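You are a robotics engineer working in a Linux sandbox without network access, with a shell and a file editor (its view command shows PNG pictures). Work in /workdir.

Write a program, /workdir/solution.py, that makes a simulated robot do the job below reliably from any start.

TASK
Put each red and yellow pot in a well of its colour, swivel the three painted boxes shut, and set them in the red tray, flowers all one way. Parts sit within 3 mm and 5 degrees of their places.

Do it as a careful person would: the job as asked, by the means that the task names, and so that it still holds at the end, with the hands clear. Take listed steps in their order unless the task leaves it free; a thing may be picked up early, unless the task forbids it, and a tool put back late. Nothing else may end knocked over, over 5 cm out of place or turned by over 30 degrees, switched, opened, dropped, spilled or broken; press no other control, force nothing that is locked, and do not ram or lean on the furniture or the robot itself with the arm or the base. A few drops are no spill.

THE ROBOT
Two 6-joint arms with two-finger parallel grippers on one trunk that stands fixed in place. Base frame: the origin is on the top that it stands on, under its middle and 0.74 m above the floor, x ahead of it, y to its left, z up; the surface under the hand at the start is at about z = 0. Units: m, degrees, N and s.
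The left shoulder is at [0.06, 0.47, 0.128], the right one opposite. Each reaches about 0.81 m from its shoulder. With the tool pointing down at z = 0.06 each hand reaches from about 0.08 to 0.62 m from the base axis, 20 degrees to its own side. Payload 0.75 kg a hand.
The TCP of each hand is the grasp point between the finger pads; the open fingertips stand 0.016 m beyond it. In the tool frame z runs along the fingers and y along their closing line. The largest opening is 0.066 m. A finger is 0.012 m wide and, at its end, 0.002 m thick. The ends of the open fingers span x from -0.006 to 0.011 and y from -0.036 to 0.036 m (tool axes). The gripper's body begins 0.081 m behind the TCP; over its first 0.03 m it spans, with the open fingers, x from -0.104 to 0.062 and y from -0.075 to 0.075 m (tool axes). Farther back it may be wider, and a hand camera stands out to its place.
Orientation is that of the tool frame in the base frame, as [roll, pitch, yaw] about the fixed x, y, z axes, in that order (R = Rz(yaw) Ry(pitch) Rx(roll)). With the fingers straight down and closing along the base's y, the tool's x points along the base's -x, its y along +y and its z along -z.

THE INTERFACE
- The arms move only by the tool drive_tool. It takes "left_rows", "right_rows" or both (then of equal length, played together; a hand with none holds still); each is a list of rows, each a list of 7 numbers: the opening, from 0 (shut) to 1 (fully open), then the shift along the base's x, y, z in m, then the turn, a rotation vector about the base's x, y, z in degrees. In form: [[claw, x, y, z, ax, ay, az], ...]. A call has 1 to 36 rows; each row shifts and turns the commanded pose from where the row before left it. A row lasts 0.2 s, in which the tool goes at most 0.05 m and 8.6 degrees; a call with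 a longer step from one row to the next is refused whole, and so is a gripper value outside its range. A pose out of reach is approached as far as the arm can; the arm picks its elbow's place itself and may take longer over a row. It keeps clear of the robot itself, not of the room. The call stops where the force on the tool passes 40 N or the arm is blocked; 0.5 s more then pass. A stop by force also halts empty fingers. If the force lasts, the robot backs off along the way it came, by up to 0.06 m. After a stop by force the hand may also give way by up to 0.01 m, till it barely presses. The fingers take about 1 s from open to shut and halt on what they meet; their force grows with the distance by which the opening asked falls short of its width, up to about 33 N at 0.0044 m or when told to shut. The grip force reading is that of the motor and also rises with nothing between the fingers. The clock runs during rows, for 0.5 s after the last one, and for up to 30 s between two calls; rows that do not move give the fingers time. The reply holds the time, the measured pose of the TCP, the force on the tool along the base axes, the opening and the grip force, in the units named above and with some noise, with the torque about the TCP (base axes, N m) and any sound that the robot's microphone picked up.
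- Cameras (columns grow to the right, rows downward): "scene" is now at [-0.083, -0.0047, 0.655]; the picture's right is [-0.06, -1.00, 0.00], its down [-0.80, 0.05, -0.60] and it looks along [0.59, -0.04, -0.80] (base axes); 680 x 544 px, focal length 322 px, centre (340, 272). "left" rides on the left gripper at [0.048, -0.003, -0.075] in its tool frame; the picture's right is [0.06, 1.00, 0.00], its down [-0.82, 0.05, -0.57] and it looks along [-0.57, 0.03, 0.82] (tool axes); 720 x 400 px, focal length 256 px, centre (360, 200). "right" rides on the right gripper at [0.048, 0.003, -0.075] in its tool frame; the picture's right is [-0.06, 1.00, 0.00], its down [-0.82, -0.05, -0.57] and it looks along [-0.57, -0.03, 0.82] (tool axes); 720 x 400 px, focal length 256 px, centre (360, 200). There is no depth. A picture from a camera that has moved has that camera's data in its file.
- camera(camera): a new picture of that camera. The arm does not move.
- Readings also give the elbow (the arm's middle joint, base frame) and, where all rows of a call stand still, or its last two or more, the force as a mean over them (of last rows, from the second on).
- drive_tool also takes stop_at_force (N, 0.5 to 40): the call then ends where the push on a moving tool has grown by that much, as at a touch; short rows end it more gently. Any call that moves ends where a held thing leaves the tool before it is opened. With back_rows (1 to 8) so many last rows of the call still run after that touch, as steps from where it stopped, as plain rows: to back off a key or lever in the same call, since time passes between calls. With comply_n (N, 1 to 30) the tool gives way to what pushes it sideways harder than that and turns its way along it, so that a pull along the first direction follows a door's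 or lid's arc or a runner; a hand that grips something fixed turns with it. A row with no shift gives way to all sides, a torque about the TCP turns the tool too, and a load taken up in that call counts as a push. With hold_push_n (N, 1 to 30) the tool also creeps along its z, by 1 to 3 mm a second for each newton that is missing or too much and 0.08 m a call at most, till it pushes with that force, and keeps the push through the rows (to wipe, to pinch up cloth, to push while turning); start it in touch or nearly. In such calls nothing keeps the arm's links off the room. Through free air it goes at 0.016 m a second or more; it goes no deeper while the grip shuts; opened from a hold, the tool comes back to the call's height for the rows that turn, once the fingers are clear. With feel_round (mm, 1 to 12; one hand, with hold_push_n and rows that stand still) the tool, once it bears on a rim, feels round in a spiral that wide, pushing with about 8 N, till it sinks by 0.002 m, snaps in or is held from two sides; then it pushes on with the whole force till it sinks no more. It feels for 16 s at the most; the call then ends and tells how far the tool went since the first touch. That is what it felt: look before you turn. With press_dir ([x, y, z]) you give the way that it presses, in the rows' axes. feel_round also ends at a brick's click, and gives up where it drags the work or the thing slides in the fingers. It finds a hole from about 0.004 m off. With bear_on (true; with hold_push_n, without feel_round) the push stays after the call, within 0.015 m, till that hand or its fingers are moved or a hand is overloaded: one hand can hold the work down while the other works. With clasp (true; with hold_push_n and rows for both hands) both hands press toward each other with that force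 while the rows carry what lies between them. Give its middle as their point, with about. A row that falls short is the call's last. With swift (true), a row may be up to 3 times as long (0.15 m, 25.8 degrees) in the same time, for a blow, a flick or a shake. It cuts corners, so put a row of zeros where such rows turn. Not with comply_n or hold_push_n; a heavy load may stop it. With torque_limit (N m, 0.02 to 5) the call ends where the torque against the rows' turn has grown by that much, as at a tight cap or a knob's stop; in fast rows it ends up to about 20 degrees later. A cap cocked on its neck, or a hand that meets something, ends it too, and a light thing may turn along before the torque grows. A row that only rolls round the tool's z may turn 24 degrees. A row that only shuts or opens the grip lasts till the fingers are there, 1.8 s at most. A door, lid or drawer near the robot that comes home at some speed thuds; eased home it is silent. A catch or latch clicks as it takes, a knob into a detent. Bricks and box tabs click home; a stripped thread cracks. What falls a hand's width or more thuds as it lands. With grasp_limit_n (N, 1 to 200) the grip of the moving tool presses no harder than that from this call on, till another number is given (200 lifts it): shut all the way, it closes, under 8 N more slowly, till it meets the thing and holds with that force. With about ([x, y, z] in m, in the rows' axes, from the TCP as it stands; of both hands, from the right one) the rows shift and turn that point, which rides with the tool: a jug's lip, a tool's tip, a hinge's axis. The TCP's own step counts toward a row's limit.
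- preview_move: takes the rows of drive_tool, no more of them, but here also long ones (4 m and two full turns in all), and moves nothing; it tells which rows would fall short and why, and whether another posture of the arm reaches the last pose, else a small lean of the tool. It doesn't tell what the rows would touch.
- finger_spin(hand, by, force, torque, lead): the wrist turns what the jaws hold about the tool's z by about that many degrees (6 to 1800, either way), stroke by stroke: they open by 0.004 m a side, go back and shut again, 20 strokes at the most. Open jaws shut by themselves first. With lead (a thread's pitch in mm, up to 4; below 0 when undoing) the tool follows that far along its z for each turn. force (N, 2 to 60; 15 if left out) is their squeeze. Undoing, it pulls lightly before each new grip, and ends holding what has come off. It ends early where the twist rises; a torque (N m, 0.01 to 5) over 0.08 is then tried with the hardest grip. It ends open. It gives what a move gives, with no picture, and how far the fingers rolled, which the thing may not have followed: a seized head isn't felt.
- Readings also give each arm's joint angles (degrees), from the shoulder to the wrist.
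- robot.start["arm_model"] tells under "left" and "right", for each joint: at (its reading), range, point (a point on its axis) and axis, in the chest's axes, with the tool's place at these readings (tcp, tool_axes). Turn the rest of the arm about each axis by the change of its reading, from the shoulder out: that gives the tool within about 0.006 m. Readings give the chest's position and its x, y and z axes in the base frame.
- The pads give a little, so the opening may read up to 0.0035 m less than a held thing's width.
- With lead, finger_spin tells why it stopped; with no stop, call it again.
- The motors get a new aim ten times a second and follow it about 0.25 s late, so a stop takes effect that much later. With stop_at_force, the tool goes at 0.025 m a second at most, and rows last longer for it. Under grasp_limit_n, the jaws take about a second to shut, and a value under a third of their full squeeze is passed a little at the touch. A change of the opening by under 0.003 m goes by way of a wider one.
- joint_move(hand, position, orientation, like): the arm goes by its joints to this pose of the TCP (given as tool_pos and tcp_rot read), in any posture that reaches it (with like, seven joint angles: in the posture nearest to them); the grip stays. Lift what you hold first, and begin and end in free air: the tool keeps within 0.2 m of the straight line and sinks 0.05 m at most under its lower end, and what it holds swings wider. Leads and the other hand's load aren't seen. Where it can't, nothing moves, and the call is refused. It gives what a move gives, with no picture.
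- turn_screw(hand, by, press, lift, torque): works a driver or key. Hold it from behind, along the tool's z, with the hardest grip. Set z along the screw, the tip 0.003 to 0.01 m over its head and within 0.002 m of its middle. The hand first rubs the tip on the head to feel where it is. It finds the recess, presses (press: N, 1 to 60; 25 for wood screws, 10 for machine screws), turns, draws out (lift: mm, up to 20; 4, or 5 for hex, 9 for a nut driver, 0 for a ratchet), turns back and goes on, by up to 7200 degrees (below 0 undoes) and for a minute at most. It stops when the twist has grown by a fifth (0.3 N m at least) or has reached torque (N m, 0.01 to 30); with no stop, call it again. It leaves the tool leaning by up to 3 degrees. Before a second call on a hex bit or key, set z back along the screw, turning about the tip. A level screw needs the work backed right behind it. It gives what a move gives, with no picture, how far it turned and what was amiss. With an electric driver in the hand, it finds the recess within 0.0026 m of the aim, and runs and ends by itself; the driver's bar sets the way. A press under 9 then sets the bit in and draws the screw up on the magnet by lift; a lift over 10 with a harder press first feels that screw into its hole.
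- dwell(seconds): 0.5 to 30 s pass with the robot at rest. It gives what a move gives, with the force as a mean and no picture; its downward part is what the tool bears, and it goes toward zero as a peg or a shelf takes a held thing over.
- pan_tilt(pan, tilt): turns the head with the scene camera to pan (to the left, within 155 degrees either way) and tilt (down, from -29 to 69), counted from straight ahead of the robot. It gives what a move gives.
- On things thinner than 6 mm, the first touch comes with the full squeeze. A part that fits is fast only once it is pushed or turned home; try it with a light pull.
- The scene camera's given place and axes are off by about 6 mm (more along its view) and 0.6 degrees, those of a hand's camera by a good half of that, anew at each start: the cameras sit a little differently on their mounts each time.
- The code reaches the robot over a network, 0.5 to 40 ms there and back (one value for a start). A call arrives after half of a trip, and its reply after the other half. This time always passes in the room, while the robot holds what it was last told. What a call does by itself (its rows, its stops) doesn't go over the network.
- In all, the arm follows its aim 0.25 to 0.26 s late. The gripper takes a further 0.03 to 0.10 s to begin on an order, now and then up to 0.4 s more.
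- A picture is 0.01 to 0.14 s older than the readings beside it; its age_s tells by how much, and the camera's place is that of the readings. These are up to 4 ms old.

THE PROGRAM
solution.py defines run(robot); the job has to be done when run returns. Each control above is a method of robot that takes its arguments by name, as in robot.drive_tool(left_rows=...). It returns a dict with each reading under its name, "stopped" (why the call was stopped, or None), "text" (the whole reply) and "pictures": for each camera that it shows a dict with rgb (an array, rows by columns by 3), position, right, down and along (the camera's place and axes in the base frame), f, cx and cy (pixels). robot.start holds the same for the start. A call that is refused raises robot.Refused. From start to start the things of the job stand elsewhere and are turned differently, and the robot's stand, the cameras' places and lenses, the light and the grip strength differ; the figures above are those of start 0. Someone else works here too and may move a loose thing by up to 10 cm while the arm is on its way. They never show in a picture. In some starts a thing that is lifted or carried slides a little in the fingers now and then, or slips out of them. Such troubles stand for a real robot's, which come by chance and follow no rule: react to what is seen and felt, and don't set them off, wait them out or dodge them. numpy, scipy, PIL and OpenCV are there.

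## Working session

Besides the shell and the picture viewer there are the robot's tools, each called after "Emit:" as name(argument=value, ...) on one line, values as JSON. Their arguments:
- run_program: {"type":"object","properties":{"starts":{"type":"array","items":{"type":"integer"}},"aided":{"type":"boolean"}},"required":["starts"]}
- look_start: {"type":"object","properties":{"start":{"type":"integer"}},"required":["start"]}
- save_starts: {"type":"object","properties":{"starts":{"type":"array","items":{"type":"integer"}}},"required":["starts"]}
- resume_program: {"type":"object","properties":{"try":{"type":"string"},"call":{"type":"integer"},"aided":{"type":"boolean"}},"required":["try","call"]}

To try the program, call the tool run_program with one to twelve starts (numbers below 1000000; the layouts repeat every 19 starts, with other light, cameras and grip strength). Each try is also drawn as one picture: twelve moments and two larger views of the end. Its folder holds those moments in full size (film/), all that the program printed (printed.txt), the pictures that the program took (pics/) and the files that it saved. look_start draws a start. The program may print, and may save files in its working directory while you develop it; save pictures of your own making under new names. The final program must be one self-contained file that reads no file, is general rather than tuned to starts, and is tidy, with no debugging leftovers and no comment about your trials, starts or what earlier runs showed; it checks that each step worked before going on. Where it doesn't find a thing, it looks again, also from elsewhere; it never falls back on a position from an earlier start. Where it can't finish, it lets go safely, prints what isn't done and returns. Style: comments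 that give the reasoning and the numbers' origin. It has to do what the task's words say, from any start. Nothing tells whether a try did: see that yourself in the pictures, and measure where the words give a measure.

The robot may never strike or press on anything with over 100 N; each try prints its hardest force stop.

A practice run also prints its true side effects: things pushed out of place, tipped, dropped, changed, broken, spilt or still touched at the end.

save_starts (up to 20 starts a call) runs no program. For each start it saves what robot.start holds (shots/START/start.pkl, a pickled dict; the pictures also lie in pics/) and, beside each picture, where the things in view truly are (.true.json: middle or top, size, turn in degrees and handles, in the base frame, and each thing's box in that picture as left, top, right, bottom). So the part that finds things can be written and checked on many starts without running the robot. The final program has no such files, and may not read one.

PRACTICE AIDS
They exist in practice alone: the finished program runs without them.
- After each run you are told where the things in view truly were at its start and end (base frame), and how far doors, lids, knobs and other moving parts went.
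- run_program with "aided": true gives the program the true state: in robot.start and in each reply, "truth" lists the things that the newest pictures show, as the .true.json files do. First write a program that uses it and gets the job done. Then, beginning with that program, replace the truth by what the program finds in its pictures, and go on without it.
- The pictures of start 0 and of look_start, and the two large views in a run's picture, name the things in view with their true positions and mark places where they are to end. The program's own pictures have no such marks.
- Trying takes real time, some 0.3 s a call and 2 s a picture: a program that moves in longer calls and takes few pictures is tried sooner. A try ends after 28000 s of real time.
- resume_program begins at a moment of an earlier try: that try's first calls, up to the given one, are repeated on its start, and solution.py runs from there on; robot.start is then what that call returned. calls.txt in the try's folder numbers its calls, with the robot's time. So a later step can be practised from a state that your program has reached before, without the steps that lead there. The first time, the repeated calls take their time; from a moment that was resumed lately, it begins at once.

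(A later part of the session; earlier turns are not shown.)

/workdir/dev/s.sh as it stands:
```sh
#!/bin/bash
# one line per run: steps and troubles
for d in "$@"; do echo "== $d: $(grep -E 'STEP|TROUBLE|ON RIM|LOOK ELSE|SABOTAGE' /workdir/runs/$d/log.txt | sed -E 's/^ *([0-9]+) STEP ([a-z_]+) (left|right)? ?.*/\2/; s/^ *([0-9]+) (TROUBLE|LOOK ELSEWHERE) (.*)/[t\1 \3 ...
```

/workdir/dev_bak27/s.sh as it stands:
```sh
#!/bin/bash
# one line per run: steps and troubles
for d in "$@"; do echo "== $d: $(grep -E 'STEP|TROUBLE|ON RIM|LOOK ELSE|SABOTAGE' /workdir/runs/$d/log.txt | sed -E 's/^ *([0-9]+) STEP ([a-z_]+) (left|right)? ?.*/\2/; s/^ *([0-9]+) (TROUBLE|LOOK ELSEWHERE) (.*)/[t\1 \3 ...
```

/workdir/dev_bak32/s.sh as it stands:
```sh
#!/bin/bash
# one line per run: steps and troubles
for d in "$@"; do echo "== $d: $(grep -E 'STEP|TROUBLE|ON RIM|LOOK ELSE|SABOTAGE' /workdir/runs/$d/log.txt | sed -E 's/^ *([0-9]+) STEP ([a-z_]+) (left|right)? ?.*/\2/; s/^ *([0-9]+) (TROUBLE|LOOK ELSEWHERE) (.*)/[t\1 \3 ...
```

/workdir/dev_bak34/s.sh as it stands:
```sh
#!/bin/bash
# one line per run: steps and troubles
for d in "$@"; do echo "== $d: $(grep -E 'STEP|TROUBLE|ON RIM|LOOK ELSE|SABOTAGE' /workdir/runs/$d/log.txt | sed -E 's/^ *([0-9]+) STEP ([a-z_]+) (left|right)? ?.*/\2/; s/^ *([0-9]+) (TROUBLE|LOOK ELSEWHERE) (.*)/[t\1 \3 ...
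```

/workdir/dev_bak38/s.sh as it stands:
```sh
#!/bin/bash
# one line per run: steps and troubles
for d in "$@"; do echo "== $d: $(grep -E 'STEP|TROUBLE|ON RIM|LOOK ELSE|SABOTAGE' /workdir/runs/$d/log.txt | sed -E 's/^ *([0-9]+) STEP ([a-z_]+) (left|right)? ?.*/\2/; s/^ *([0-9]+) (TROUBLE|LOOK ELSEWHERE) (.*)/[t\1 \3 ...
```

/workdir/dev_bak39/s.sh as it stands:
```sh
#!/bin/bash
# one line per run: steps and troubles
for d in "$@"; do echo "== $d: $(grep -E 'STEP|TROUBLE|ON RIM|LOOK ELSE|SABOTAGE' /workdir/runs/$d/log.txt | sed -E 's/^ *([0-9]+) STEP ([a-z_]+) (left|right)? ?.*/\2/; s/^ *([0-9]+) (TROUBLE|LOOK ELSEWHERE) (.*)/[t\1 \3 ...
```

Emit:
run_program(starts=[4028,4029,4030,4031,4032,4033,4040,4042,4044])

```text
start 4028: the program ran to its end; ended at 849 s after 380 calls; force stops 0; side effects: none; picture: runs/041_start4028/film.png
truly, at the start (base frame, m): red gift tray middle [0.321, -0.085, 0.008], turned -119.0 degrees; painted pine box middle [0.268, 0.161, 0.013], turned -129.0 degrees; yellow pot middle [0.116, 0.043, 0.009], turned 46.0 degrees; red pot middle [0.509, -0.279, 0.009], turned -60.0 degrees; painted pine box middle [0.476, 0.279, 0.013], turned -54.0 degrees; yellow pot middle [0.136, -0.166, 0.009], turned 91.0 degrees; red pot middle [0.478, -0.083, 0.009], turned 12.0 degrees; painted pine box middle [0.424, -0.309, 0.013], turned -97.0 degrees; yellow pot middle [0.199, -0.25, 0.009], turned 160.0 degrees; red pot middle [0.342, -0.298, 0.009], turned -63.0 degrees; painted swivel lid middle [0.326, 0.228, 0.03], turned to 130.0 degrees (shut 0.0, open 135.0); painted swivel lid middle [0.436, -0.222, 0.03], turned to 130.0 degrees (shut 0.0, open 135.0); painted swivel lid middle [0.426, 0.352, 0.03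], turned to 130.0 degrees (shut 0.0, open 135.0); gift set leaflet middle [0.621, -0.007, 0.133], turned -89.0 degrees; brass top nut middle [0.298, -0.43, 0.023], turned -90.0 degrees; green bead middle [0.293, -0.505, 0.028], turned -90.0 degrees
truly, at the end (base frame, m): red gift tray middle [0.322, -0.08, 0.008], turned -119.0 degrees; painted pine box middle [0.356, -0.02, 0.017], turned 151.0 degrees; painted pine box middle [0.322, -0.08, 0.017], turned 151.0 degrees; painted pine box middle [0.289, -0.138, 0.017], turned 151.0 degrees; green bead middle [0.293, -0.505, 0.028], turned -90.0 degrees; brass top nut middle [0.298, -0.43, 0.023], turned -90.0 degrees; red bead middle [0.293, -0.585, 0.02], turned -90.0 degrees; short lamp arm middle [0.388, -0.515, 0.012], turned -88.0 degrees; long lamp arm middle [0.463, -0.525, 0.012], turned -88.0 degrees; marble lamp base middle [0.338, -0.75, 0.084], turned -90.0 degrees; painted swivel lid middle [0.289, -0.138, 0.034], turned to 0.2 degrees (shut 0.0, open 135.0)
truly, parts that move: painted swivel lid turns from 0 (shut) to 135 (open) degrees: 130 at the start, 130 to 130 on the way, 130 at the end; painted swivel lid turns from 0 (shut) to 135 (open) degrees: 130 at the start, 130 to 130 on the way, 130 at the end; painted swivel lid turns from 0 (shut) to 135 (open) degrees: 130 at the start, 130 to 130 on the way, 130 at the end; painted swivel lid turns from 0 (shut) to 135 (open) degrees: 130 at the start, 0 to 130 on the way, 0.2 at the end; painted swivel lid turns from 0 (shut) to 135 (open) degrees: 130 at the start, 130 to 130 on the way, 130 at the end; painted swivel lid turns from 0 (shut) to 135 (open) degrees: 130 at the start, 130 to 130 on the way, 130 at the end; painted swivel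 lid turns from 0 (shut) to 135 (open) degrees: 1.8 at the start, 1.8 to 1.8 on the way, 1.8 at the end; painted swivel lid turns from 0 (shut) to 135 (open) degrees: 0 at the start, 0 to 0 on the way, -0 at the end
Setback: the yellow pot is not where it was
Setback: the box slipped out of the right hand
Setback: the box slipped out of the right hand
Setback: a lid does not stand as expected
Setback: the box is not where it was
Setback: the box has been turned
Setback: the box has been turned
Setback: the box has been turned
Setback: the box has been turned
Setback: the box has been turned
Setback: the box has been turned
Setback: the box slipped out of the left hand
Done.

start 4029: the program ran to its end; ended at 562 s after 303 calls; force stops 0; side effects: none; picture: runs/041_start4029/film.png
truly, at the start (base frame, m): red gift tray middle [0.35, 0.225, 0.008], turned -91.0 degrees; painted pine box middle [0.084, 0.176, 0.013], turned -71.0 degrees; yellow pot middle [0.11, -0.266, 0.009], turned 53.0 degrees; red pot middle [0.372, -0.001, 0.009], turned 60.0 degrees; painted pine box middle [0.208, 0.329, 0.013], turned -118.0 degrees; yellow pot middle [0.2, 0.123, 0.009], turned -24.0 degrees; red pot middle [0.148, -0.008, 0.009], turned -137.0 degrees; painted pine box middle [0.377, -0.23, 0.013], turned 155.0 degrees; yellow pot middle [0.177, -0.113, 0.009], turned 99.0 degrees; red pot middle [0.275, -0.158, 0.009], turned -102.0 degrees; painted swivel lid middle [0.252, 0.406, 0.03], turned to 130.0 degrees (shut 0.0, open 135.0); gift set leaflet middle [0.559, 0.141, 0.133], turned -91.0 degrees; painted swivel lid middle [0.457, -0.269, 0.03], turned to 130.0 degrees (shut 0.0, open 135.0); brass top nut middle [0.248, -0.33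, 0.023], turned -90.0 degrees; painted swivel lid middle [0.058, 0.26, 0.03], turned to 130.0 degrees (shut 0.0, open 135.0); green bead middle [0.243, -0.405, 0.028], turned -90.0 degrees
truly, at the end (base frame, m): red gift tray middle [0.35, 0.224, 0.008], turned -91.0 degrees; painted pine box middle [0.351, 0.223, 0.017], turned -1.0 degrees; painted pine box middle [0.349, 0.156, 0.017], turned -1.0 degrees; painted pine box middle [0.351, 0.292, 0.017], turned -1.0 degrees; red bead middle [0.243, -0.485, 0.02], turned -90.0 degrees; green bead middle [0.243, -0.405, 0.028], turned -90.0 degrees; short lamp arm middle [0.338, -0.415, 0.012], turned -88.0 degrees; brass top nut middle [0.248, -0.33, 0.023], turned -90.0 degrees; long lamp arm middle [0.413, -0.425, 0.012], turned -88.0 degrees; painted swivel lid middle [0.351, 0.292, 0.034], turned to -0.0 degrees (shut 0.0, open 135.0); marble lamp base middle [0.288, -0.65, 0.084], turned -90.0 degrees; painted swivel lid middle [0.351, 0.223, 0.034], turned to 0.4 degrees (shut 0.0, open 135.0); lamp tree leaflet middle [0.585, -0.65, 0.133], turned -90.0 degrees; painted swivel lid middle [0.349, 0.156, 0.034], turned to 0.0 degrees (shut 0.0, open 135.0)
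truly, parts that move: painted swivel lid turns from 0 (shut) to 135 (open) degrees: 130 at the start, 130 to 130 on the way, 130 at the end; painted swivel lid turns from 0 (shut) to 135 (open) degrees: 130 at the start, 130 to 130 on the way, 130 at the end; painted swivel lid turns from 0 (shut) to 135 (open) degrees: 130 at the start, 130 to 130 on the way, 130 at the end; painted swivel lid turns from 0 (shut) to 135 (open) degrees: 130 at the start, 0.4 to 130 on the way, 130 at the end; painted swivel lid turns from 0 (shut) to 135 (open) degrees: 130 at the start, 130 to 130 on the way, 130 at the end; painted swivel lid turns from 0 (shut) to 135 (open) degrees: 0.4 at the start, 0.4 to 0.4 on the way, 0.4 at the end; painted swivel lid turns from 0 (shut) to 135 (open) degrees: 130 at the start, 130 to 130 on the way, 130 at the end; painted swivel lid turns from 0 (shut) to 135 (open) degrees: 130 at the start, 130 to 130 on the way, 130 at the end
Setback: the box slipped out of the right hand
Done.

start 4030: the program ran to its end; ended at 759 s after 404 calls; force stops 0; side effects: none; picture: runs/041_start4030/film.png
truly, at the start (base frame, m): red gift tray middle [0.307, 0.034, 0.008], turned -90.0 degrees; painted pine box middle [0.179, 0.211, 0.013], turned -92.0 degrees; yellow pot middle [0.227, -0.363, 0.009], turned -24.0 degrees; red pot middle [0.313, -0.132, 0.009], turned -106.0 degrees; painted pine box middle [0.489, 0.29, 0.013], turned -135.0 degrees; yellow pot middle [0.185, -0.02, 0.009], turned 177.0 degrees; red pot middle [0.413, -0.021, 0.009], turned 57.0 degrees; painted pine box middle [0.158, -0.284, 0.013], turned 6.0 degrees; yellow pot middle [0.089, -0.089, 0.009], turned 69.0 degrees; red pot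 middle [0.374, -0.315, 0.009], turned 28.0 degrees; gift set leaflet middle [0.559, -0.012, 0.133], turned -89.0 degrees; painted swivel lid middle [0.185, 0.3, 0.03], turned to 130.0 degrees (shut 0.0, open 135.0); painted swivel lid middle [0.069, -0.29, 0.03], turned to 130.0 degrees (shut 0.0, open 135.0); brass top nut middle [0.248, -0.43, 0.023], turned -90.0 degrees; painted swivel lid middle [0.553, 0.35, 0.03], turned to 130.0 degrees (shut 0.0, open 135.0); green bead middle [0.243, -0.505, 0.028], turned -90.0 degrees
truly, at the end (base frame, m): red gift tray middle [0.306, 0.033, 0.008], turned -90.0 degrees; painted pine box middle [0.307, 0.099, 0.017], turned 0.0 degrees; painted pine box middle [0.306, 0.032, 0.017], turned 1.0 degrees; painted pine box middle [0.307, -0.035, 0.017], turned 0.0 degrees; green bead middle [0.243, -0.505, 0.028], turned -90.0 degrees; brass top nut middle [0.248, -0.43, 0.023], turned -90.0 degrees; short lamp arm middle [0.338, -0.515, 0.012], turned -88.0 degrees; red bead middle [0.243, -0.585, 0.02], turned -90.0 degrees; long lamp arm middle [0.413, -0.525, 0.012], turned -88.0 degrees; marble lamp base middle [0.288, -0.75, 0.084], turned -90.0 degrees; painted swivel lid middle [0.307, 0.099, 0.034], turned to 0.0 degrees (shut 0.0, open 135.0); lamp tree leaflet middle [0.585, -0.75, 0.133], turned -90.0 degrees
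truly, parts that move: painted swivel lid turns from 0 (shut) to 135 (open) degrees: 130 at the start, 130 to 130 on the way, 130 at the end; painted swivel lid turns from 0 (shut) to 135 (open) degrees: 130 at the start, 129.9 to 130 on the way, 129.9 at the end; painted swivel lid turns from 0 (shut) to 135 (open) degrees: 130 at the start, 130 to 130 on the way, 130 at the end; painted swivel lid turns from 0 (shut) to 135 (open) degrees: 130 at the start, 0 to 130 on the way, 0 at the end; painted swivel lid turns from 0 (shut) to 135 (open) degrees: 130 at the start, 130 to 130 on the way, 130 at the end; painted swivel lid turns from 0 (shut) to 135 (open) degrees: 130 at the start, 130 to 130 on the way, 130 at the end; painted swivel lid turns from 0 (shut) to 135 (open) degrees: 130 at the start, 130 to 130 on the way, 130 at the end; painted swivel lid turns from 0 (shut) to 135 (open) degrees: -0 at the start, -0 to -0 on the way, -0 at the end
Setback: the box slipped out of the left hand
Setback: the box slipped out of the left hand
Setback: the box does not enter its pocket
Setback: a lid has come ajar
Done.

start 4031: the program ran to its end; ended at 545 s after 234 calls; force stops 0; side effects: none; picture: runs/041_start4031/film.png
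truly, at the start (base frame, m): red gift tray middle [0.322, 0.072, 0.008], turned -79.0 degrees; painted pine box middle [0.142, 0.178, 0.013], turned 20.0 degrees; yellow pot middle [0.491, 0.111, 0.009], turned -1.0 degrees; red pot middle [0.381, -0.271, 0.009], turned -11.0 degrees; painted pine box middle [0.338, 0.307, 0.013], turned 89.0 degrees; yellow pot middle [0.469, 0.038, 0.009], turned -31.0 degrees; red pot middle [0.472, -0.057, 0.009], turned -58.0 degrees; painted pine box middle [0.124, -0.148, 0.013], turned 55.0 degrees; yellow pot middle [0.142, 0.05, 0.009], turned -96.0 degrees; red pot middle [0.217, -0.153, 0.009], turned -128.0 degrees; painted swivel lid middle [0.334, 0.218, 0.03], turned to 130.0 degrees (shut 0.0, open 135.0); painted swivel lid middle [0.058, 0.15, 0.03], turned to 130.0 degrees (shut 0.0, open 135.0); painted swivel lid middle [0.072, -0.219, 0.03], turned to 130.0 degrees (shut 0.0, open 135.0); gift set leaflet middle [0.634, 0.063, 0.133], turned -91.0 degrees; brass top nut middle [0.298, -0.38, 0.023], turned -90.0 degrees
truly, at the end (base frame, m): red gift tray middle [0.323, 0.072, 0.008], turned -79.0 degrees; painted pine box middle [0.225, 0.12, 0.036], turned 13.0 degrees; painted pine box middle [0.337, 0.375, 0.013], turned 72.0 degrees; red pot middle [0.247, 0.123, 0.038], turned 11.0 degrees; painted pine box middle [0.139, -0.153, 0.013], turned 34.0 degrees; green bead middle [0.293, -0.455, 0.028], turned -90.0 degrees; red bead middle [0.293, -0.535, 0.02], turned -90.0 degrees; painted swivel lid middle [0.337, 0.375, 0.03], turned to -0.0 degrees (shut 0.0, open 135.0); brass top nut middle [0.298, -0.38, 0.023], turned -90.0 degrees; short lamp arm middle [0.388, -0.465, 0.012], turned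 -88.0 degrees; long lamp arm middle [0.463, -0.475, 0.012], turned -88.0 degrees; marble lamp base middle [0.338, -0.7, 0.084], turned -90.0 degrees; painted swivel lid middle [0.222, 0.136, 0.036], turned to -0.0 degrees (shut 0.0, open 135.0); painted swivel lid middle [0.139, -0.153, 0.03], turned to -0.0 degrees (shut 0.0, open 135.0)
truly, parts that move: painted swivel lid turns from 0 (shut) to 135 (open) degrees: 130 at the start, 130 to 130 on the way, 130 at the end; painted swivel lid turns from 0 (shut) to 135 (open) degrees: 130 at the start, 130 to 130 on the way, 130 at the end; painted swivel lid turns from 0 (shut) to 135 (open) degrees: 130 at the start, 130 to 130 on the way, 130 at the end; painted swivel lid turns from 0 (shut) to 135 (open) degrees: 130 at the start, 129.7 to 130 on the way, 130 at the end; painted swivel lid turns from 0 (shut) to 135 (open) degrees: 130 at the start, 130 to 130 on the way, 130 at the end; painted swivel lid turns from 0 (shut) to 135 (open) degrees: 130 at the start, 130 to 130 on the way, 130 at the end; painted swivel lid turns from 0 (shut) to 135 (open) degrees: 129.7 at the start, 129.7 to 129.7 on the way, 129.7 at the end; painted swivel lid turns from 0 (shut) to 135 (open) degrees: -0 at the start, -0 to -0 on the way, -0 at the end
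Setback: the box slipped out of the left hand
Setback: a lid has come ajar
Setback: the box is not where it was
Not done: 1 lid(s) not shut; 3 box(es) not in the tray

start 4032: the program ran to its end; ended at 706 s after 367 calls; force stops 0; side effects: none; picture: runs/041_start4032/film.png
truly, at the start (base frame, m): red gift tray middle [0.378, 0.123, 0.008], turned 180.0 degrees; painted pine box middle [0.215, -0.001, 0.013], turned 175.0 degrees; yellow pot middle [0.08, -0.091, 0.009], turned -46.0 degrees; red pot middle [0.216, 0.09, 0.009], turned 61.0 degrees; painted pine box middle [0.434, 0.344, 0.013], turned -34.0 degrees; yellow pot middle [0.311, 0.003, 0.009], turned 142.0 degrees; red pot middle [0.458, -0.277, 0.009], turned 110.0 degrees; painted pine box middle [0.423, -0.172, 0.013], turned -8.0 degrees; yellow pot middle [0.19, -0.272, 0.009], turned 161.0 degrees; red pot middle [0.446, 0.011, 0.009], turned -36.0 degrees; painted swivel lid middle [0.336, -0.157, 0.03], turned to 130.0 degrees (shut 0.0, open 135.0); painted swivel lid middle [0.303, -0.011, 0.03], turned to 130.0 degrees (shut 0.0, open 135.0); brass top nut middle [0.298, -0.38, 0.023], turned -90.0 degrees; painted swivel lid middle [0.362, 0.396, 0.03], turned to 130.0 degrees (shut 0.0, open 135.0); gift set leaflet middle [0.635, 0.07, 0.133], turned -90.0 degrees; green bead middle [0.293, -0.455, 0.028], turned -90.0 degrees
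truly, at the end (base frame, m): red gift tray middle [0.377, 0.121, 0.008], turned -180.0 degrees; painted pine box middle [0.31, 0.12, 0.017], turned 90.0 degrees; painted pine box middle [0.445, 0.121, 0.017], turned 90.0 degrees; painted pine box middle [0.378, 0.12, 0.017], turned 90.0 degrees; green bead middle [0.293, -0.455, 0.028], turned -90.0 degrees; red bead middle [0.293, -0.535, 0.02], turned -90.0 degrees; brass top nut middle [0.298, -0.38, 0.023], turned -90.0 degrees; short lamp arm middle [0.388, -0.465, 0.012], turned -88.0 degrees; long lamp arm middle [0.463, -0.475, 0.012], turned -88.0 degrees; marble lamp base middle [0.338, -0.7, 0.084], turned -90.0 degrees; painted swivel lid middle [0.31, 0.12, 0.034], turned to 0.0 degrees (shut 0.0, open 135.0); painted swivel lid middle [0.378, 0.12, 0.034], turned to 0.0 degrees (shut 0.0, open 135.0)
truly, parts that move: painted swivel lid turns from 0 (shut) to 135 (open) degrees: 130 at the start, 130 to 130.1 on the way, 130.1 at the end; painted swivel lid turns from 0 (shut) to 135 (open) degrees: 130 at the start, 130 to 130 on the way, 130 at the end; painted swivel lid turns from 0 (shut) to 135 (open) degrees: 130 at the start, 130 to 130 on the way, 130 at the end; painted swivel lid turns from 0 (shut) to 135 (open) degrees: 130 at the start, 0 to 130 on the way, 0 at the end; painted swivel lid turns from 0 (shut) to 135 (open) degrees: 130 at the start, 130 to 130 on the way, 130 at the end; painted swivel lid turns from 0 (shut) to 135 (open) degrees: 130 at the start, 130 to 130 on the way, 130 at the end; painted swivel lid turns from 0 (shut) to 135 (open) degrees: 130 at the start, 130 to 130 on the way, 130 at the end; painted swivel lid turns from 0 (shut) to 135 (open) degrees: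 130 at the start, 130 to 130 on the way, 130 at the end
Setback: a box is not seen to lie shut and flat in its pocket
Done.

start 4033: the program ran to its end; ended at 581 s after 320 calls; force stops 0; side effects: none; picture: runs/041_start4033/film.png
truly, at the start (base frame, m): red gift tray middle [0.25, 0.123, 0.008], turned -164.0 degrees; painted pine box middle [0.236, 0.307, 0.013], turned 10.0 degrees; yellow pot middle [0.275, -0.005, 0.009], turned 83.0 degrees; red pot middle [0.114, -0.184, 0.009], turned 52.0 degrees; painted pine box middle [0.43, 0.116, 0.013], turned 78.0 degrees; yellow pot middle [0.498, -0.356, 0.009], turned 94.0 degrees; red pot middle [0.242, -0.255, 0.009], turned 176.0 degrees; painted pine box middle [0.351, -0.137, 0.013], turned -127.0 degrees; yellow pot middle [0.264, -0.122, 0.009], turned -94.0 degrees; red pot middle [0.382, -0.258, 0.009], turned 65.0 degrees; painted swivel lid middle [0.406, -0.068, 0.03], turned to 130.0 degrees (shut 0.0, open 135.0); painted swivel lid middle [0.409, 0.03, 0.03], turned to 130.0 degrees (shut 0.0, open 135.0); gift set leaflet middle [0.606, 0.049, 0.133], turned -87.0 degrees; painted swivel lid middle [0.149, 0.294, 0.03], turned to 130.0 degrees (shut 0.0, open 135.0); brass top nut middle [0.298, -0.43, 0.023], turned -90.0 degrees; green bead middle [0.293, -0.505, 0.028], turned -90.0 degrees
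truly, at the end (base frame, m): red gift tray middle [0.25, 0.123, 0.008], turned -164.0 degrees; painted pine box middle [0.25, 0.123, 0.017], turned -74.0 degrees; painted pine box middle [0.184, 0.104, 0.017], turned -74.0 degrees; painted pine box middle [0.314, 0.142, 0.017], turned -74.0 degrees; green bead middle [0.293, -0.505, 0.028], turned -90.0 degrees; brass top nut middle [0.298, -0.43, 0.023], turned -90.0 degrees; red bead middle [0.293, -0.585, 0.02], turned -90.0 degrees; short lamp arm middle [0.388, -0.515, 0.012], turned -88.0 degrees; long lamp arm middle [0.463, -0.525, 0.012], turned -88.0 degrees; marble lamp base middle [0.338, -0.75, 0.084], turned -90.0 degrees; painted swivel lid middle [0.314, 0.142, 0.034], turned to 0.0 degrees (shut 0.0, open 135.0); painted swivel lid middle [0.25, 0.123, 0.034], turned to 0.0 degrees (shut 0.0, open 135.0); painted swivel lid middle [0.184, 0.104, 0.034], turned to 0.2 degrees (shut 0.0, open 135.0)
truly, parts that move: painted swivel lid turns from 0 (shut) to 135 (open) degrees: 130 at the start, 130 to 130 on the way, 130 at the end; painted swivel lid turns from 0 (shut) to 135 (open) degrees: 130 at the start, 130 to 130 on the way, 130 at the end; painted swivel lid turns from 0 (shut) to 135 (open) degrees: 130 at the start, 130 to 130 on the way, 130 at the end; painted swivel lid turns from 0 (shut) to 135 (open) degrees: 130 at the start, 130 to 130.2 on the way, 130 at the end; painted swivel lid turns from 0 (shut) to 135 (open) degrees: 130.2 at the start, 130.2 to 130.2 on the way, 130.2 at the end; painted swivel lid turns from 0 (shut) to 135 (open) degrees: 130 at the start, 130 to 130 on the way, 130 at the end; painted swivel lid turns from 0 (shut) to 135 (open) degrees: -0 at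 the start, -0 to -0 on the way, 0 at the end; painted swivel lid turns from 0 (shut) to 135 (open) degrees: 130 at the start, 130 to 130 on the way, 130 at the end
Done.

start 4040: the program ran to its end; ended at 1190 s after 545 calls; force stops 0; side effects: none; picture: runs/041_start4040/film.png
truly, at the start (base frame, m): red gift tray middle [0.329, 0.022, 0.008], turned -85.0 degrees; painted pine box middle [0.153, 0.19, 0.013], turned 11.0 degrees; yellow pot middle [0.454, -0.135, 0.009], turned 40.0 degrees; red pot middle [0.159, 0.1, 0.009], turned 129.0 degrees; painted pine box middle [0.378, 0.265, 0.013], turned 139.0 degrees; yellow pot middle [0.451, -0.043, 0.009], turned 152.0 degrees; red pot middle [0.189, -0.125, 0.009], turned -168.0 degrees; painted pine box middle [0.618, -0.229, 0.013], turned 139.0 degrees; yellow pot middle [0.446, -0.292, 0.009], turned 18.0 degrees; red pot middle [0.169, -0.338, 0.009], turned -34.0 degrees; painted swivel lid middle [0.443, 0.206, 0.03], turned to 130.0 degrees (shut 0.0, open 135.0); gift set leaflet middle [0.615, 0.143, 0.133], turned -95.0 degrees; painted swivel lid middle [0.066, 0.176, 0.03], turned to 130.0 degrees (shut 0.0, open 135.0); brass top nut middle [0.298, -0.38, 0.023], turned -90.0 degrees; green bead middle [0.293, -0.455, 0.028], turned -90.0 degrees; short lamp arm middle [0.388, -0.465, 0.012], turned -88.0 degrees
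truly, at the end (base frame, m): red gift tray middle [0.343, 0.072, 0.008], turned -82.0 degrees; painted pine box middle [0.335, 0.138, 0.017], turned 8.0 degrees; painted pine box middle [0.343, 0.073, 0.024], turned 8.0 degrees; painted pine box middle [0.353, 0.005, 0.017], turned 9.0 degrees; green bead middle [0.293, -0.455, 0.028], turned -90.0 degrees; red bead middle [0.293, -0.535, 0.02], turned -90.0 degrees; brass top nut middle [0.298, -0.38, 0.023], turned -90.0 degrees; short lamp arm middle [0.388, -0.465, 0.012], turned -88.0 degrees; long lamp arm middle [0.463, -0.475, 0.012], turned -88.0 degrees; marble lamp base middle [0.338, -0.7, 0.084], turned -90.0 degrees; painted swivel lid middle [0.335, 0.138, 0.034], turned to 0.1 degrees (shut 0.0, open 135.0)
truly, parts that move: painted swivel lid turns from 0 (shut) to 135 (open) degrees: 130 at the start, 130 to 130 on the way, 130 at the end; painted swivel lid turns from 0 (shut) to 135 (open) degrees: 130 at the start, 130 to 130 on the way, 130 at the end; painted swivel lid turns from 0 (shut) to 135 (open) degrees: 130 at the start, -0 to 130 on the way, 0.1 at the end; painted swivel lid turns from 0 (shut) to 135 (open) degrees: 130 at the start, 130 to 130 on the way, 130 at the end; painted swivel lid turns from 0 (shut) to 135 (open) degrees: 130 at the start, 130 to 130 on the way, 130 at the end; painted swivel lid turns from 0 (shut) to 135 (open) degrees: 130 at the start, 130 to 130 on the way, 130 at the end; painted swivel lid turns from 0 (shut) to 135 (open) degrees: 130 at the start, 130 to 130 on the way, 130 at the end; painted swivel lid turns from 0 (shut) to 135 (open) degrees: 129.9 at the start, 129.9 to 129.9 on the way, 129.9 at the end
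Setback: a lid does not stand as expected
Setback: the box slipped out of the left hand
Setback: the box is not where it was
Setback: the box is not where it was
Setback: the box is not where it was
Setback: the box is not where it was
Setback: the box is not where it was
Setback: the box is not where it was
Setback: the box is not where it was
Setback: the box is not where it was
Setback: the left hand has no proper hold of the box
Setback: a lid has come ajar
Done.

start 4042: the program ran to its end; ended at 614 s after 324 calls; force stops 0; side effects: none; picture: runs/041_start4042/film.png
truly, at the start (base frame, m): red gift tray middle [0.354, 0.074, 0.008], turned -177.0 degrees; painted pine box middle [0.313, 0.4, 0.013], turned -145.0 degrees; yellow pot middle [0.349, -0.242, 0.009], turned -94.0 degrees; red pot middle [0.473, -0.196, 0.009], turned -129.0 degrees; painted pine box middle [0.289, 0.284, 0.013], turned 161.0 degrees; yellow pot middle [0.185, 0.181, 0.009], turned 143.0 degrees; red pot middle [0.15, -0.03, 0.009], turned -31.0 degrees; painted pine box middle [0.175, -0.139, 0.013], turned 71.0 degrees; yellow pot middle [0.176, 0.064, 0.009], turned 42.0 degrees; red pot middle [0.184, -0.272, 0.009], turned -57.0 degrees; painted swivel lid middle [0.371, 0.253, 0.03], turned to 130.0 degrees (shut 0.0, open 135.0); painted swivel lid middle [0.387, 0.448, 0.03], turned to 130.0 degrees (shut 0.0, open 135.0); painted swivel lid middle [0.143, -0.222, 0.03], turned to 130.0 degrees (shut 0.0, open 135.0); gift set leaflet middle [0.628, 0.071, 0.133], turned -90.0 degrees; brass top nut middle [0.298, -0.38, 0.023], turned -90.0 degrees; green bead middle [0.293, -0.455, 0.028], turned -90.0 degrees
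truly, at the end (base frame, m): red gift tray middle [0.352, 0.074, 0.008], turned -178.0 degrees; painted pine box middle [0.284, 0.071, 0.017], turned -88.0 degrees; painted pine box middle [0.353, 0.074, 0.017], turned -87.0 degrees; painted pine box middle [0.42, 0.078, 0.017], turned -88.0 degrees; green bead middle [0.293, -0.455, 0.028], turned -90.0 degrees; red bead middle [0.293, -0.535, 0.02], turned -90.0 degrees; brass top nut middle [0.298, -0.38, 0.023], turned -90.0 degrees; short lamp arm middle [0.388, -0.465, 0.012], turned -88.0 degrees; long lamp arm middle [0.463, -0.475, 0.012], turned -88.0 degrees; marble lamp base middle [0.338, -0.7, 0.084], turned -90.0 degrees
truly, parts that move: painted swivel lid turns from 0 (shut) to 135 (open) degrees: 130 at the start, 130 to 130 on the way, 130 at the end; painted swivel lid turns from 0 (shut) to 135 (open) degrees: 130 at the start, 130 to 130 on the way, 130 at the end; painted swivel lid turns from 0 (shut) to 135 (open) degrees: 130 at the start, 130 to 130 on the way, 130 at the end; painted swivel lid turns from 0 (shut) to 135 (open) degrees: 130 at the start, -0 to 130 on the way, -0 at the end; painted swivel lid turns from 0 (shut) to 135 (open) degrees: 130 at the start, 129.9 to 130 on the way, 129.9 at the end; painted swivel lid turns from 0 (shut) to 135 (open) degrees: 130 at the start, 130 to 130 on the way, 130 at the end; painted swivel lid turns from 0 (shut) to 135 (open) degrees: -0 at the start, -0 to -0 on the way, -0 at the end; painted swivel lid turns from 0 (shut) to 135 (open) degrees: -0 at the start, -0 to -0 on the way, -0 at the end
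Setback: the box slipped out of the left hand
Setback: the box slipped out of the left hand
Done.

start 4044: the program ran to its end; ended at 659 s after 353 calls; force stops 0; side effects: none; picture: runs/041_start4044/film.png
truly, at the start (base frame, m): red gift tray middle [0.346, 0.064, 0.008], turned -91.0 degrees; painted pine box middle [0.258, 0.306, 0.013], turned -13.0 degrees; yellow pot middle [0.468, -0.11, 0.009], turned 109.0 degrees; red pot middle [0.24, 0.031, 0.009], turned -93.0 degrees; painted pine box middle [0.434, 0.29, 0.013], turned -161.0 degrees; yellow pot middle [0.14, 0.085, 0.009], turned -47.0 degrees; red pot middle [0.265, -0.286, 0.009], turned 155.0 degrees; painted pine box middle [0.374, -0.155, 0.013], turned 116.0 degrees; yellow pot middle [0.215, -0.032, 0.009], turned 15.0 degrees; red pot middle [0.277, -0.104, 0.009], turned -169.0 degrees; painted swivel lid middle [0.411, -0.236, 0.03], turned to 130.0 degrees (shut 0.0, open 135.0); painted swivel lid middle [0.172, 0.329, 0.03], turned to 130.0 degrees (shut 0.0, open 135.0); gift set leaflet middle [0.622, 0.026, 0.133], turned -87.0 degrees; painted swivel lid middle [0.518, 0.317, 0.03], turned to 130.0 degrees (shut 0.0, open 135.0); brass top nut middle [0.298, -0.43, 0.023], turned -90.0 degrees; green bead middle [0.293, -0.505, 0.028], turned -90.0 degrees
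truly, at the end (base frame, m): red gift tray middle [0.344, 0.063, 0.008], turned -92.0 degrees; painted pine box middle [0.347, 0.13, 0.017], turned -2.0 degrees; painted pine box middle [0.345, 0.062, 0.017], turned -2.0 degrees; painted pine box middle [0.343, -0.004, 0.017], turned -2.0 degrees; green bead middle [0.293, -0.505, 0.028], turned -90.0 degrees; brass top nut middle [0.298, -0.43, 0.023], turned -90.0 degrees; red bead middle [0.293, -0.585, 0.02], turned -90.0 degrees; short lamp arm middle [0.388, -0.515, 0.012], turned -88.0 degrees; long lamp arm middle [0.463, -0.525, 0.012], turned -88.0 degrees; marble lamp base middle [0.338, -0.75, 0.084], turned -90.0 degrees; painted swivel lid middle [0.347, 0.13, 0.034], turned to 0.4 degrees (shut 0.0, open 135.0)
truly, parts that move: painted swivel lid turns from 0 (shut) to 135 (open) degrees: 130 at the start, 130 to 130 on the way, 130 at the end; painted swivel lid turns from 0 (shut) to 135 (open) degrees: 130 at the start, 130 to 130 on the way, 130 at the end; painted swivel lid turns from 0 (shut) to 135 (open) degrees: 130 at the start, 130 to 130 on the way, 130 at the end; painted swivel lid turns from 0 (shut) to 135 (open) degrees: 130 at the start, 0.4 to 130.1 on the way, 0.4 at the end; painted swivel lid turns from 0 (shut) to 135 (open) degrees: 130 at the start, 130 to 130 on the way, 130 at the end; painted swivel lid turns from 0 (shut) to 135 (open) degrees: 130.1 at the start, 130.1 to 130.1 on the way, 130.1 at the end; painted swivel lid turns from 0 (shut) to 135 (open) degrees: 130 at the start, 130 to 130 on the way, 130 at the end; painted swivel lid turns from 0 (shut) to 135 (open) degrees: -0 at the start, -0 to -0 on the way, 0 at the end
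Setback: the box slipped out of the left hand
Setback: the box slipped out of the left hand
Setback: a box is not seen to lie shut and flat in its pocket
Done.
```

```bash
cd /workdir/runs; ../dev/s.sh 041* | cut -c1-900; awk '/SABOTAGE/{f=1} f' 041_start4040/log.txt | grep -v "  drive\|travel\| dip " | cut -c1-210 | tail -60
```

```text
== 041_start4028: calibrate calibrate fill fill [t76 the yellow pot is not where it was ] fill fill fill fill fill shut shut shut seat DROP356 [t363 the box slipped out of the right hand ] seat DROP379 [t389 the box slipped out of the right hand ] seat [t402 a lid does not stand as expected ] carry_aside [t423 the box is not where it was ] carry_aside [t445 the box has been turned ] calibrate carry_aside [t484 the box has been turned ] carry_aside [t507 the box has been turned ] carry_aside [t528 the box has been turned ] carry_aside [t543 the box has been turned ] calibrate carry_aside [t585 the box has been turned ] carry_aside shut seat RIM682 look_over seat DROP724 [t730 the box slipped out of the left hand ] look_over seat look_over seat look_over 
== 041_start4029: calibrate calibrate fill fill fill fill fill fill shut carry_aside shut carry_aside shut seat look_over seat RIM446 look_over carry_aside DROP491 [t497 the box slipped out of the right hand ] seat DROP527 RIM532 DROP536 look_over 
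== 041_start4030: calibrate calibrate fill fill fill fill fill fill shut shut carry_aside shut seat DROP388 [t395 the box slipped out of the left hand ] seat DROP414 [t421 the box slipped out of the left hand ] seat DROP442 RIM460 RIM474 RIM487 RIM501 RIM514 RIM527 [t529 the box does not enter its pocket ] seat [t554 a lid has come ajar ] shut seat look_over seat look_over seat RIM724 look_over 
== 041_start4031: calibrate calibrate fill fill fill fill fill fill shut shut carry_aside shut seat DROP382 [t388 the box slipped out of the left hand ] seat [t398 a lid has come ajar ] carry_aside [t419 the box is not where it was ] [t429 [(np.int64(1), 'lid(s) not shut'), (3, 'box(es) not in the tray' [t429 [(np.int64(1), 'lid(s) not shut'), (3, 'box(es) not in the tray' [t429 [(np.int64(1), 'lid(s) not shut'), (3, 'box(es) not in the tray' [t429 [(np.int64(1), 'lid(s) not shut'), (3, 'box(es) not in the tray' [t429 [(np.int64(1), 'lid(s) not shut'), (3, 'box(es) not in the tray' [t429 [(np.int64(1), 'lid(s) not shut'), (3, 'box(es) not in the tray' [t429 [(np.int64(1), 'lid(s) not shut'), (3, 'box(es) not in the tray' [t429 [(np.int64(1), 'lid(s) not shut'), (3, 'box(es) not in the tray' 
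== 041_start4032: calibrate calibrate hunt hunt hunt hunt hunt hunt hunt hunt carry_aside fill fill fill fill fill fill shut shut shut seat DROP472 look_over seat DROP521 RIM528 DROP536 look_over [t555 a box is not seen to lie shut and flat in its pocket ] seat look_over carry_aside seat RIM675 look_over 
== 041_start4033: calibrate calibrate fill fill fill fill fill carry_aside fill shut carry_aside shut carry_aside shut seat DROP424 look_over seat DROP475 look_over carry_aside DROP515 seat look_over 
== 041_start4040: calibrate [t39 [(3, 'red pot(s) not in a well'), (3, 'yellow pot(s) not in a wel calibrate look_into look_into draw_in [t176 a lid does not stand as expected ] draw_in fill fill fill fill fill fill shut shut shut seat DROP572 [t579 the box slipped out of the left hand ] carry_aside [t605 the box is not where it was ] carry_aside [t627 the box is not where it was ] carry_aside [t647 the box is not where it was ] calibrate carry_aside [t680 the box is not where it was ] carry_aside [t697 the box is not where it was ] carry_aside [t712 the box is not where it was ] carry_aside [t728 the box is not where it was ] calibrate carry_aside [t761 the box is not where it was ] carry_aside shut seat DROP827 DROP841 draw_in carry_aside [t906 the left hand has no proper hold of the box ] carry_aside shut seat RIM972 RIM982 RIM993 RIM1003 RIM1016 look_over seat look_over seat [t1096 a
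== 041_start4042: calibrate calibrate fill fill fill fill fill carry_aside fill shut shut shut seat DROP372 [t378 the box slipped out of the left hand ] seat DROP407 look_over seat DROP448 [t456 the box slipped out of the left hand ] look_over seat look_over carry_aside seat look_over 
== 041_start4044: calibrate calibrate fill fill fill fill fill fill shut carry_aside shut carry_aside shut seat DROP373 [t380 the box slipped out of the left hand ] seat DROP396 [t405 the box slipped out of the left hand ] seat DROP434 look_over [t468 a box is not seen to lie shut and flat in its pocket ] carry_aside shut seat look_over seat look_over seat look_over 
 1072 lowered [ 1.1 -2.   0.1]
 1072   fit #174 hold box share 0.91 n 86 [-0.   0.   0.   0.  -0.2 -0.1  0.1]
 1072 corners [ 0.2  0.3 -0.1 -0.2]
 1079 SURVEY #175 cpu 330 b(355,82,8,l-0RYST|0.91 0.92) b(345,149,8,l0RYS|1.00 0.80) b(529,-289,110,l0RYS|0.99 0.85) t(355,82,8|0.00 0.00)
 1079 STEP look_over left 
 1085   fit #176 tray share 0.77 n 322 [352.8  83.4   9.9   0.    0.4   0.2  -0.1   0.3   0.4   0. ]
 1085 offset [-1.9  1.5 -0.4] 2.0
 1085   fit #176 box share 0.97 n 91 [353.3  82.8   9.9  -0.   -0.2   0.7   0.6   0.5   1.    0.7]
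 1085   fit #176 box share 0.97 n 91 [353.2  82.    9.8   0.    5.    2.7   0.7   0.5   0.9   0.7]
 1085 seat check [ 0.4 -0.5  0.   1. ] [-0.6  1.   0.2] share 0.97 lid -0.0
 1085   fit #176 box share 0.96 n 73 [342.1 146.5   9.9   0.   -2.3   1.6   0.8   0.7   1.5   0.7]
 1085   fit #176 box share 0.95 n 73 [342.8 147.4   9.9   0.4   4.9   0.9  -0.6   0.5   1.3   0.7]
 1085 seat check [2.4 1.3 2.7 3.7] [-0.8 -1.8  2.5] share 0.96 lid 0.0
 1090 SURVEY #177 cpu 332 b(355,82,8,l-0RYST|0.91 0.92) b(345,149,8,l0RYST|1.00 0.80) b(529,-289,110,l0RYS|0.99 0.87) t(355,82,8|0.00 0.00)
 1090 STEP seat right box (529,-289)->(364,14) merit 0.88 grip x-14 z18 yaw 0 lean 10 open 63
 1096   fit #178 box share 0.98 n 115 [ 529.8 -287.4  109.1    5.1   -0.4    0.    -0.2    0.3    0.3    0.1]
 1096 offset [0.8 1.7 0.3] -1.0
 1096 TROUBLE a lid has come ajar 
 1101 SURVEY #179 cpu 335 b(355,82,8,l-0RYST|0.91 0.92) b(345,149,8,l0RYST|1.00 0.80) b(529,-289,109,l5RY|0.98 0.92) t(355,82,8|0.00 0.00)
 1101 STEP shut [ 529.1 -289.2] right 0.37 0.0
 1107   fit #180 box share 0.74 n 77 [ 528.  -288.9  109.4    5.2   -0.2   -0.     0.     0.4    0.5    0.2]
 1107 offset [-1.1  0.4  0.1] -0.0
 1109   fit #181 box share 1.00 n 79 [ 529.4 -289.2  109.2    5.2    0.9    0.1   -0.2    0.4    0.3    0.3]
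 1118   fit #182 box share 0.94 n 95 [ 535.  -286.4  102.3    0.2   -0.9   -0.1    0.     0.4    0.4    0.2]
 1122 SURVEY #183 cpu 338 b(355,82,8,l-0RYST|0.91 0.92) b(345,149,8,l0RYST|1.00 0.80) b(536,-286,101,l0RYS|0.96 0.81) t(355,82,8|0.00 0.00)
 1122 STEP seat right box (536,-286)->(364,14) merit 0.68 grip x14 z18 yaw 180 lean -10 open 63
 1127   fit #184 box share 0.98 n 92 [ 535.2 -283.6  101.9    0.6   -0.7    0.3    0.1    0.4    0.3    0.3]
 1127 offset [-0.2  2.   0.7] 1.0
 1129   fit #185 box share 0.93 n 88 [ 535.6 -284.8  101.6    0.9    0.4    0.3    0.1    0.2    0.2    0.2]
 1132   fit #186 box share 0.84 n 74 [ 536.2 -284.6  101.2    1.2   -0.1    0.4    0.2    0.1    0.1    0.2]
 1134 gripped box 0.0469 [-0.7  0.3  1. ] [-17.6  -0.   12.2]
 1146   fit #187 hold box share 0.66 n 49 [-0.1  0.3  0.1 -0.  -1.  -0.   0.6]
 1146   fit #187 tray share 0.76 n 171 [359.6  78.3   7.8   0.   -0.3   0.3   0.2   0.4   0.5   0.1]
 1146 offset [ 5.1 -3.4 -0. ] -0.0
 1148   fit #188 hold box share 0.88 n 65 [ 0.5 -0.  -1.3 -0.1  1.4 -0.   0.6]
 1148   fit #188 tray share 0.70 n 143 [356.9  79.9   7.8   0.    0.1  -0.    0.6   0.2   0.3   0.1]
 1155 dipped [ 0.7  0.4 11.5]
 1155   fit #189 hold box share 0.85 n 63 [ 0.  -0.  -0.   0.  -0.   0.   0.6]
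 1155 corners [11.3 10.5 10.7 11.5]
 1155 ON RIM
 1158   fit #190 hold box share 0.88 n 65 [ 0.  -0.  -0.  -0.   0.   0.   0.6]
 1158   fit #190 tray share 0.74 n 152 [356.   79.6   7.8   0.   -0.1  -0.    0.5   0.2   0.3   0.1]
 1168 dipped [ 0.  -0.2  9.4]
 1169 lowered [-0.  -0.1  0.1]
 1169   fit #191 hold box share 0.91 n 67 [-0.   0.   0.  -0.  -0.  -0.   0.6]
 1169 corners [-0.8 -0.1  0.1 -0.5]
 1180 SURVEY #192 cpu 342 b(355,83,8,l-0RYST|0.91 0.92) b(345,150,8,l0RYST|1.00 0.80) b(365,16,8,l1RYS|0.96 0.81) t(355,83,8|0.00 0.00)
 1180 STEP look_over left 
 1185   fit #193 tray share 0.71 n 178 [353.9  83.3  10.    0.    0.1   0.1  -0.1   0.5   1.    0. ]
 1185 offset [-0.8  0.3 -0.2] 1.0
 1185   fit #193 box share 0.91 n 86 [353.6  83.9   9.9  -0.   -0.   -0.2   0.4   0.5   1.    0.7]
 1185   fit #193 box share 0.93 n 87 [353.6  84.5   9.9  -0.    5.9  -1.5  -0.1   0.5   0.8   0.7]
 1185 seat check [ 0.6 -0.4 -0.5  0.4] [-0.8  0.9  0. ] share 0.91 lid -0.0
 1185   fit #193 box share 0.97 n 74 [343.3 147.7   9.9   0.4  -1.    1.4  -0.5   0.6   1.3   0.7]
 1185   fit #193 box share 0.97 n 74 [343.2 147.1   9.9   0.6   4.2   2.1  -0.9   0.5   1.2   0.7]
 1185 seat check [0.  1.2 2.1 1. ] [ 0.8 -1.6  1.1] share 0.97 lid 0.4
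 1185   fit #193 box share 0.93 n 71 [364.7  17.8   9.9   0.7  -2.1  -2.4   0.1   1.2   1.2   0.7]
 1185   fit #193 box share 0.95 n 72 [365.4  16.8   9.9   1.    4.8  -1.8   0.9   1.    1.1   0.7]
 1185 seat check [3.6 2.6 0.5 1.5] [-1.2  0.5  2. ] share 0.93 lid 0.7
 1190 SURVEY #194 cpu 343 b(355,83,8,l-0RYST|0.91 0.92) b(345,150,8,l0RYST|1.00 0.80) b(365,16,8,l1RYST|0.96 0.81) t(355,83,8|0.00 0.00)
```

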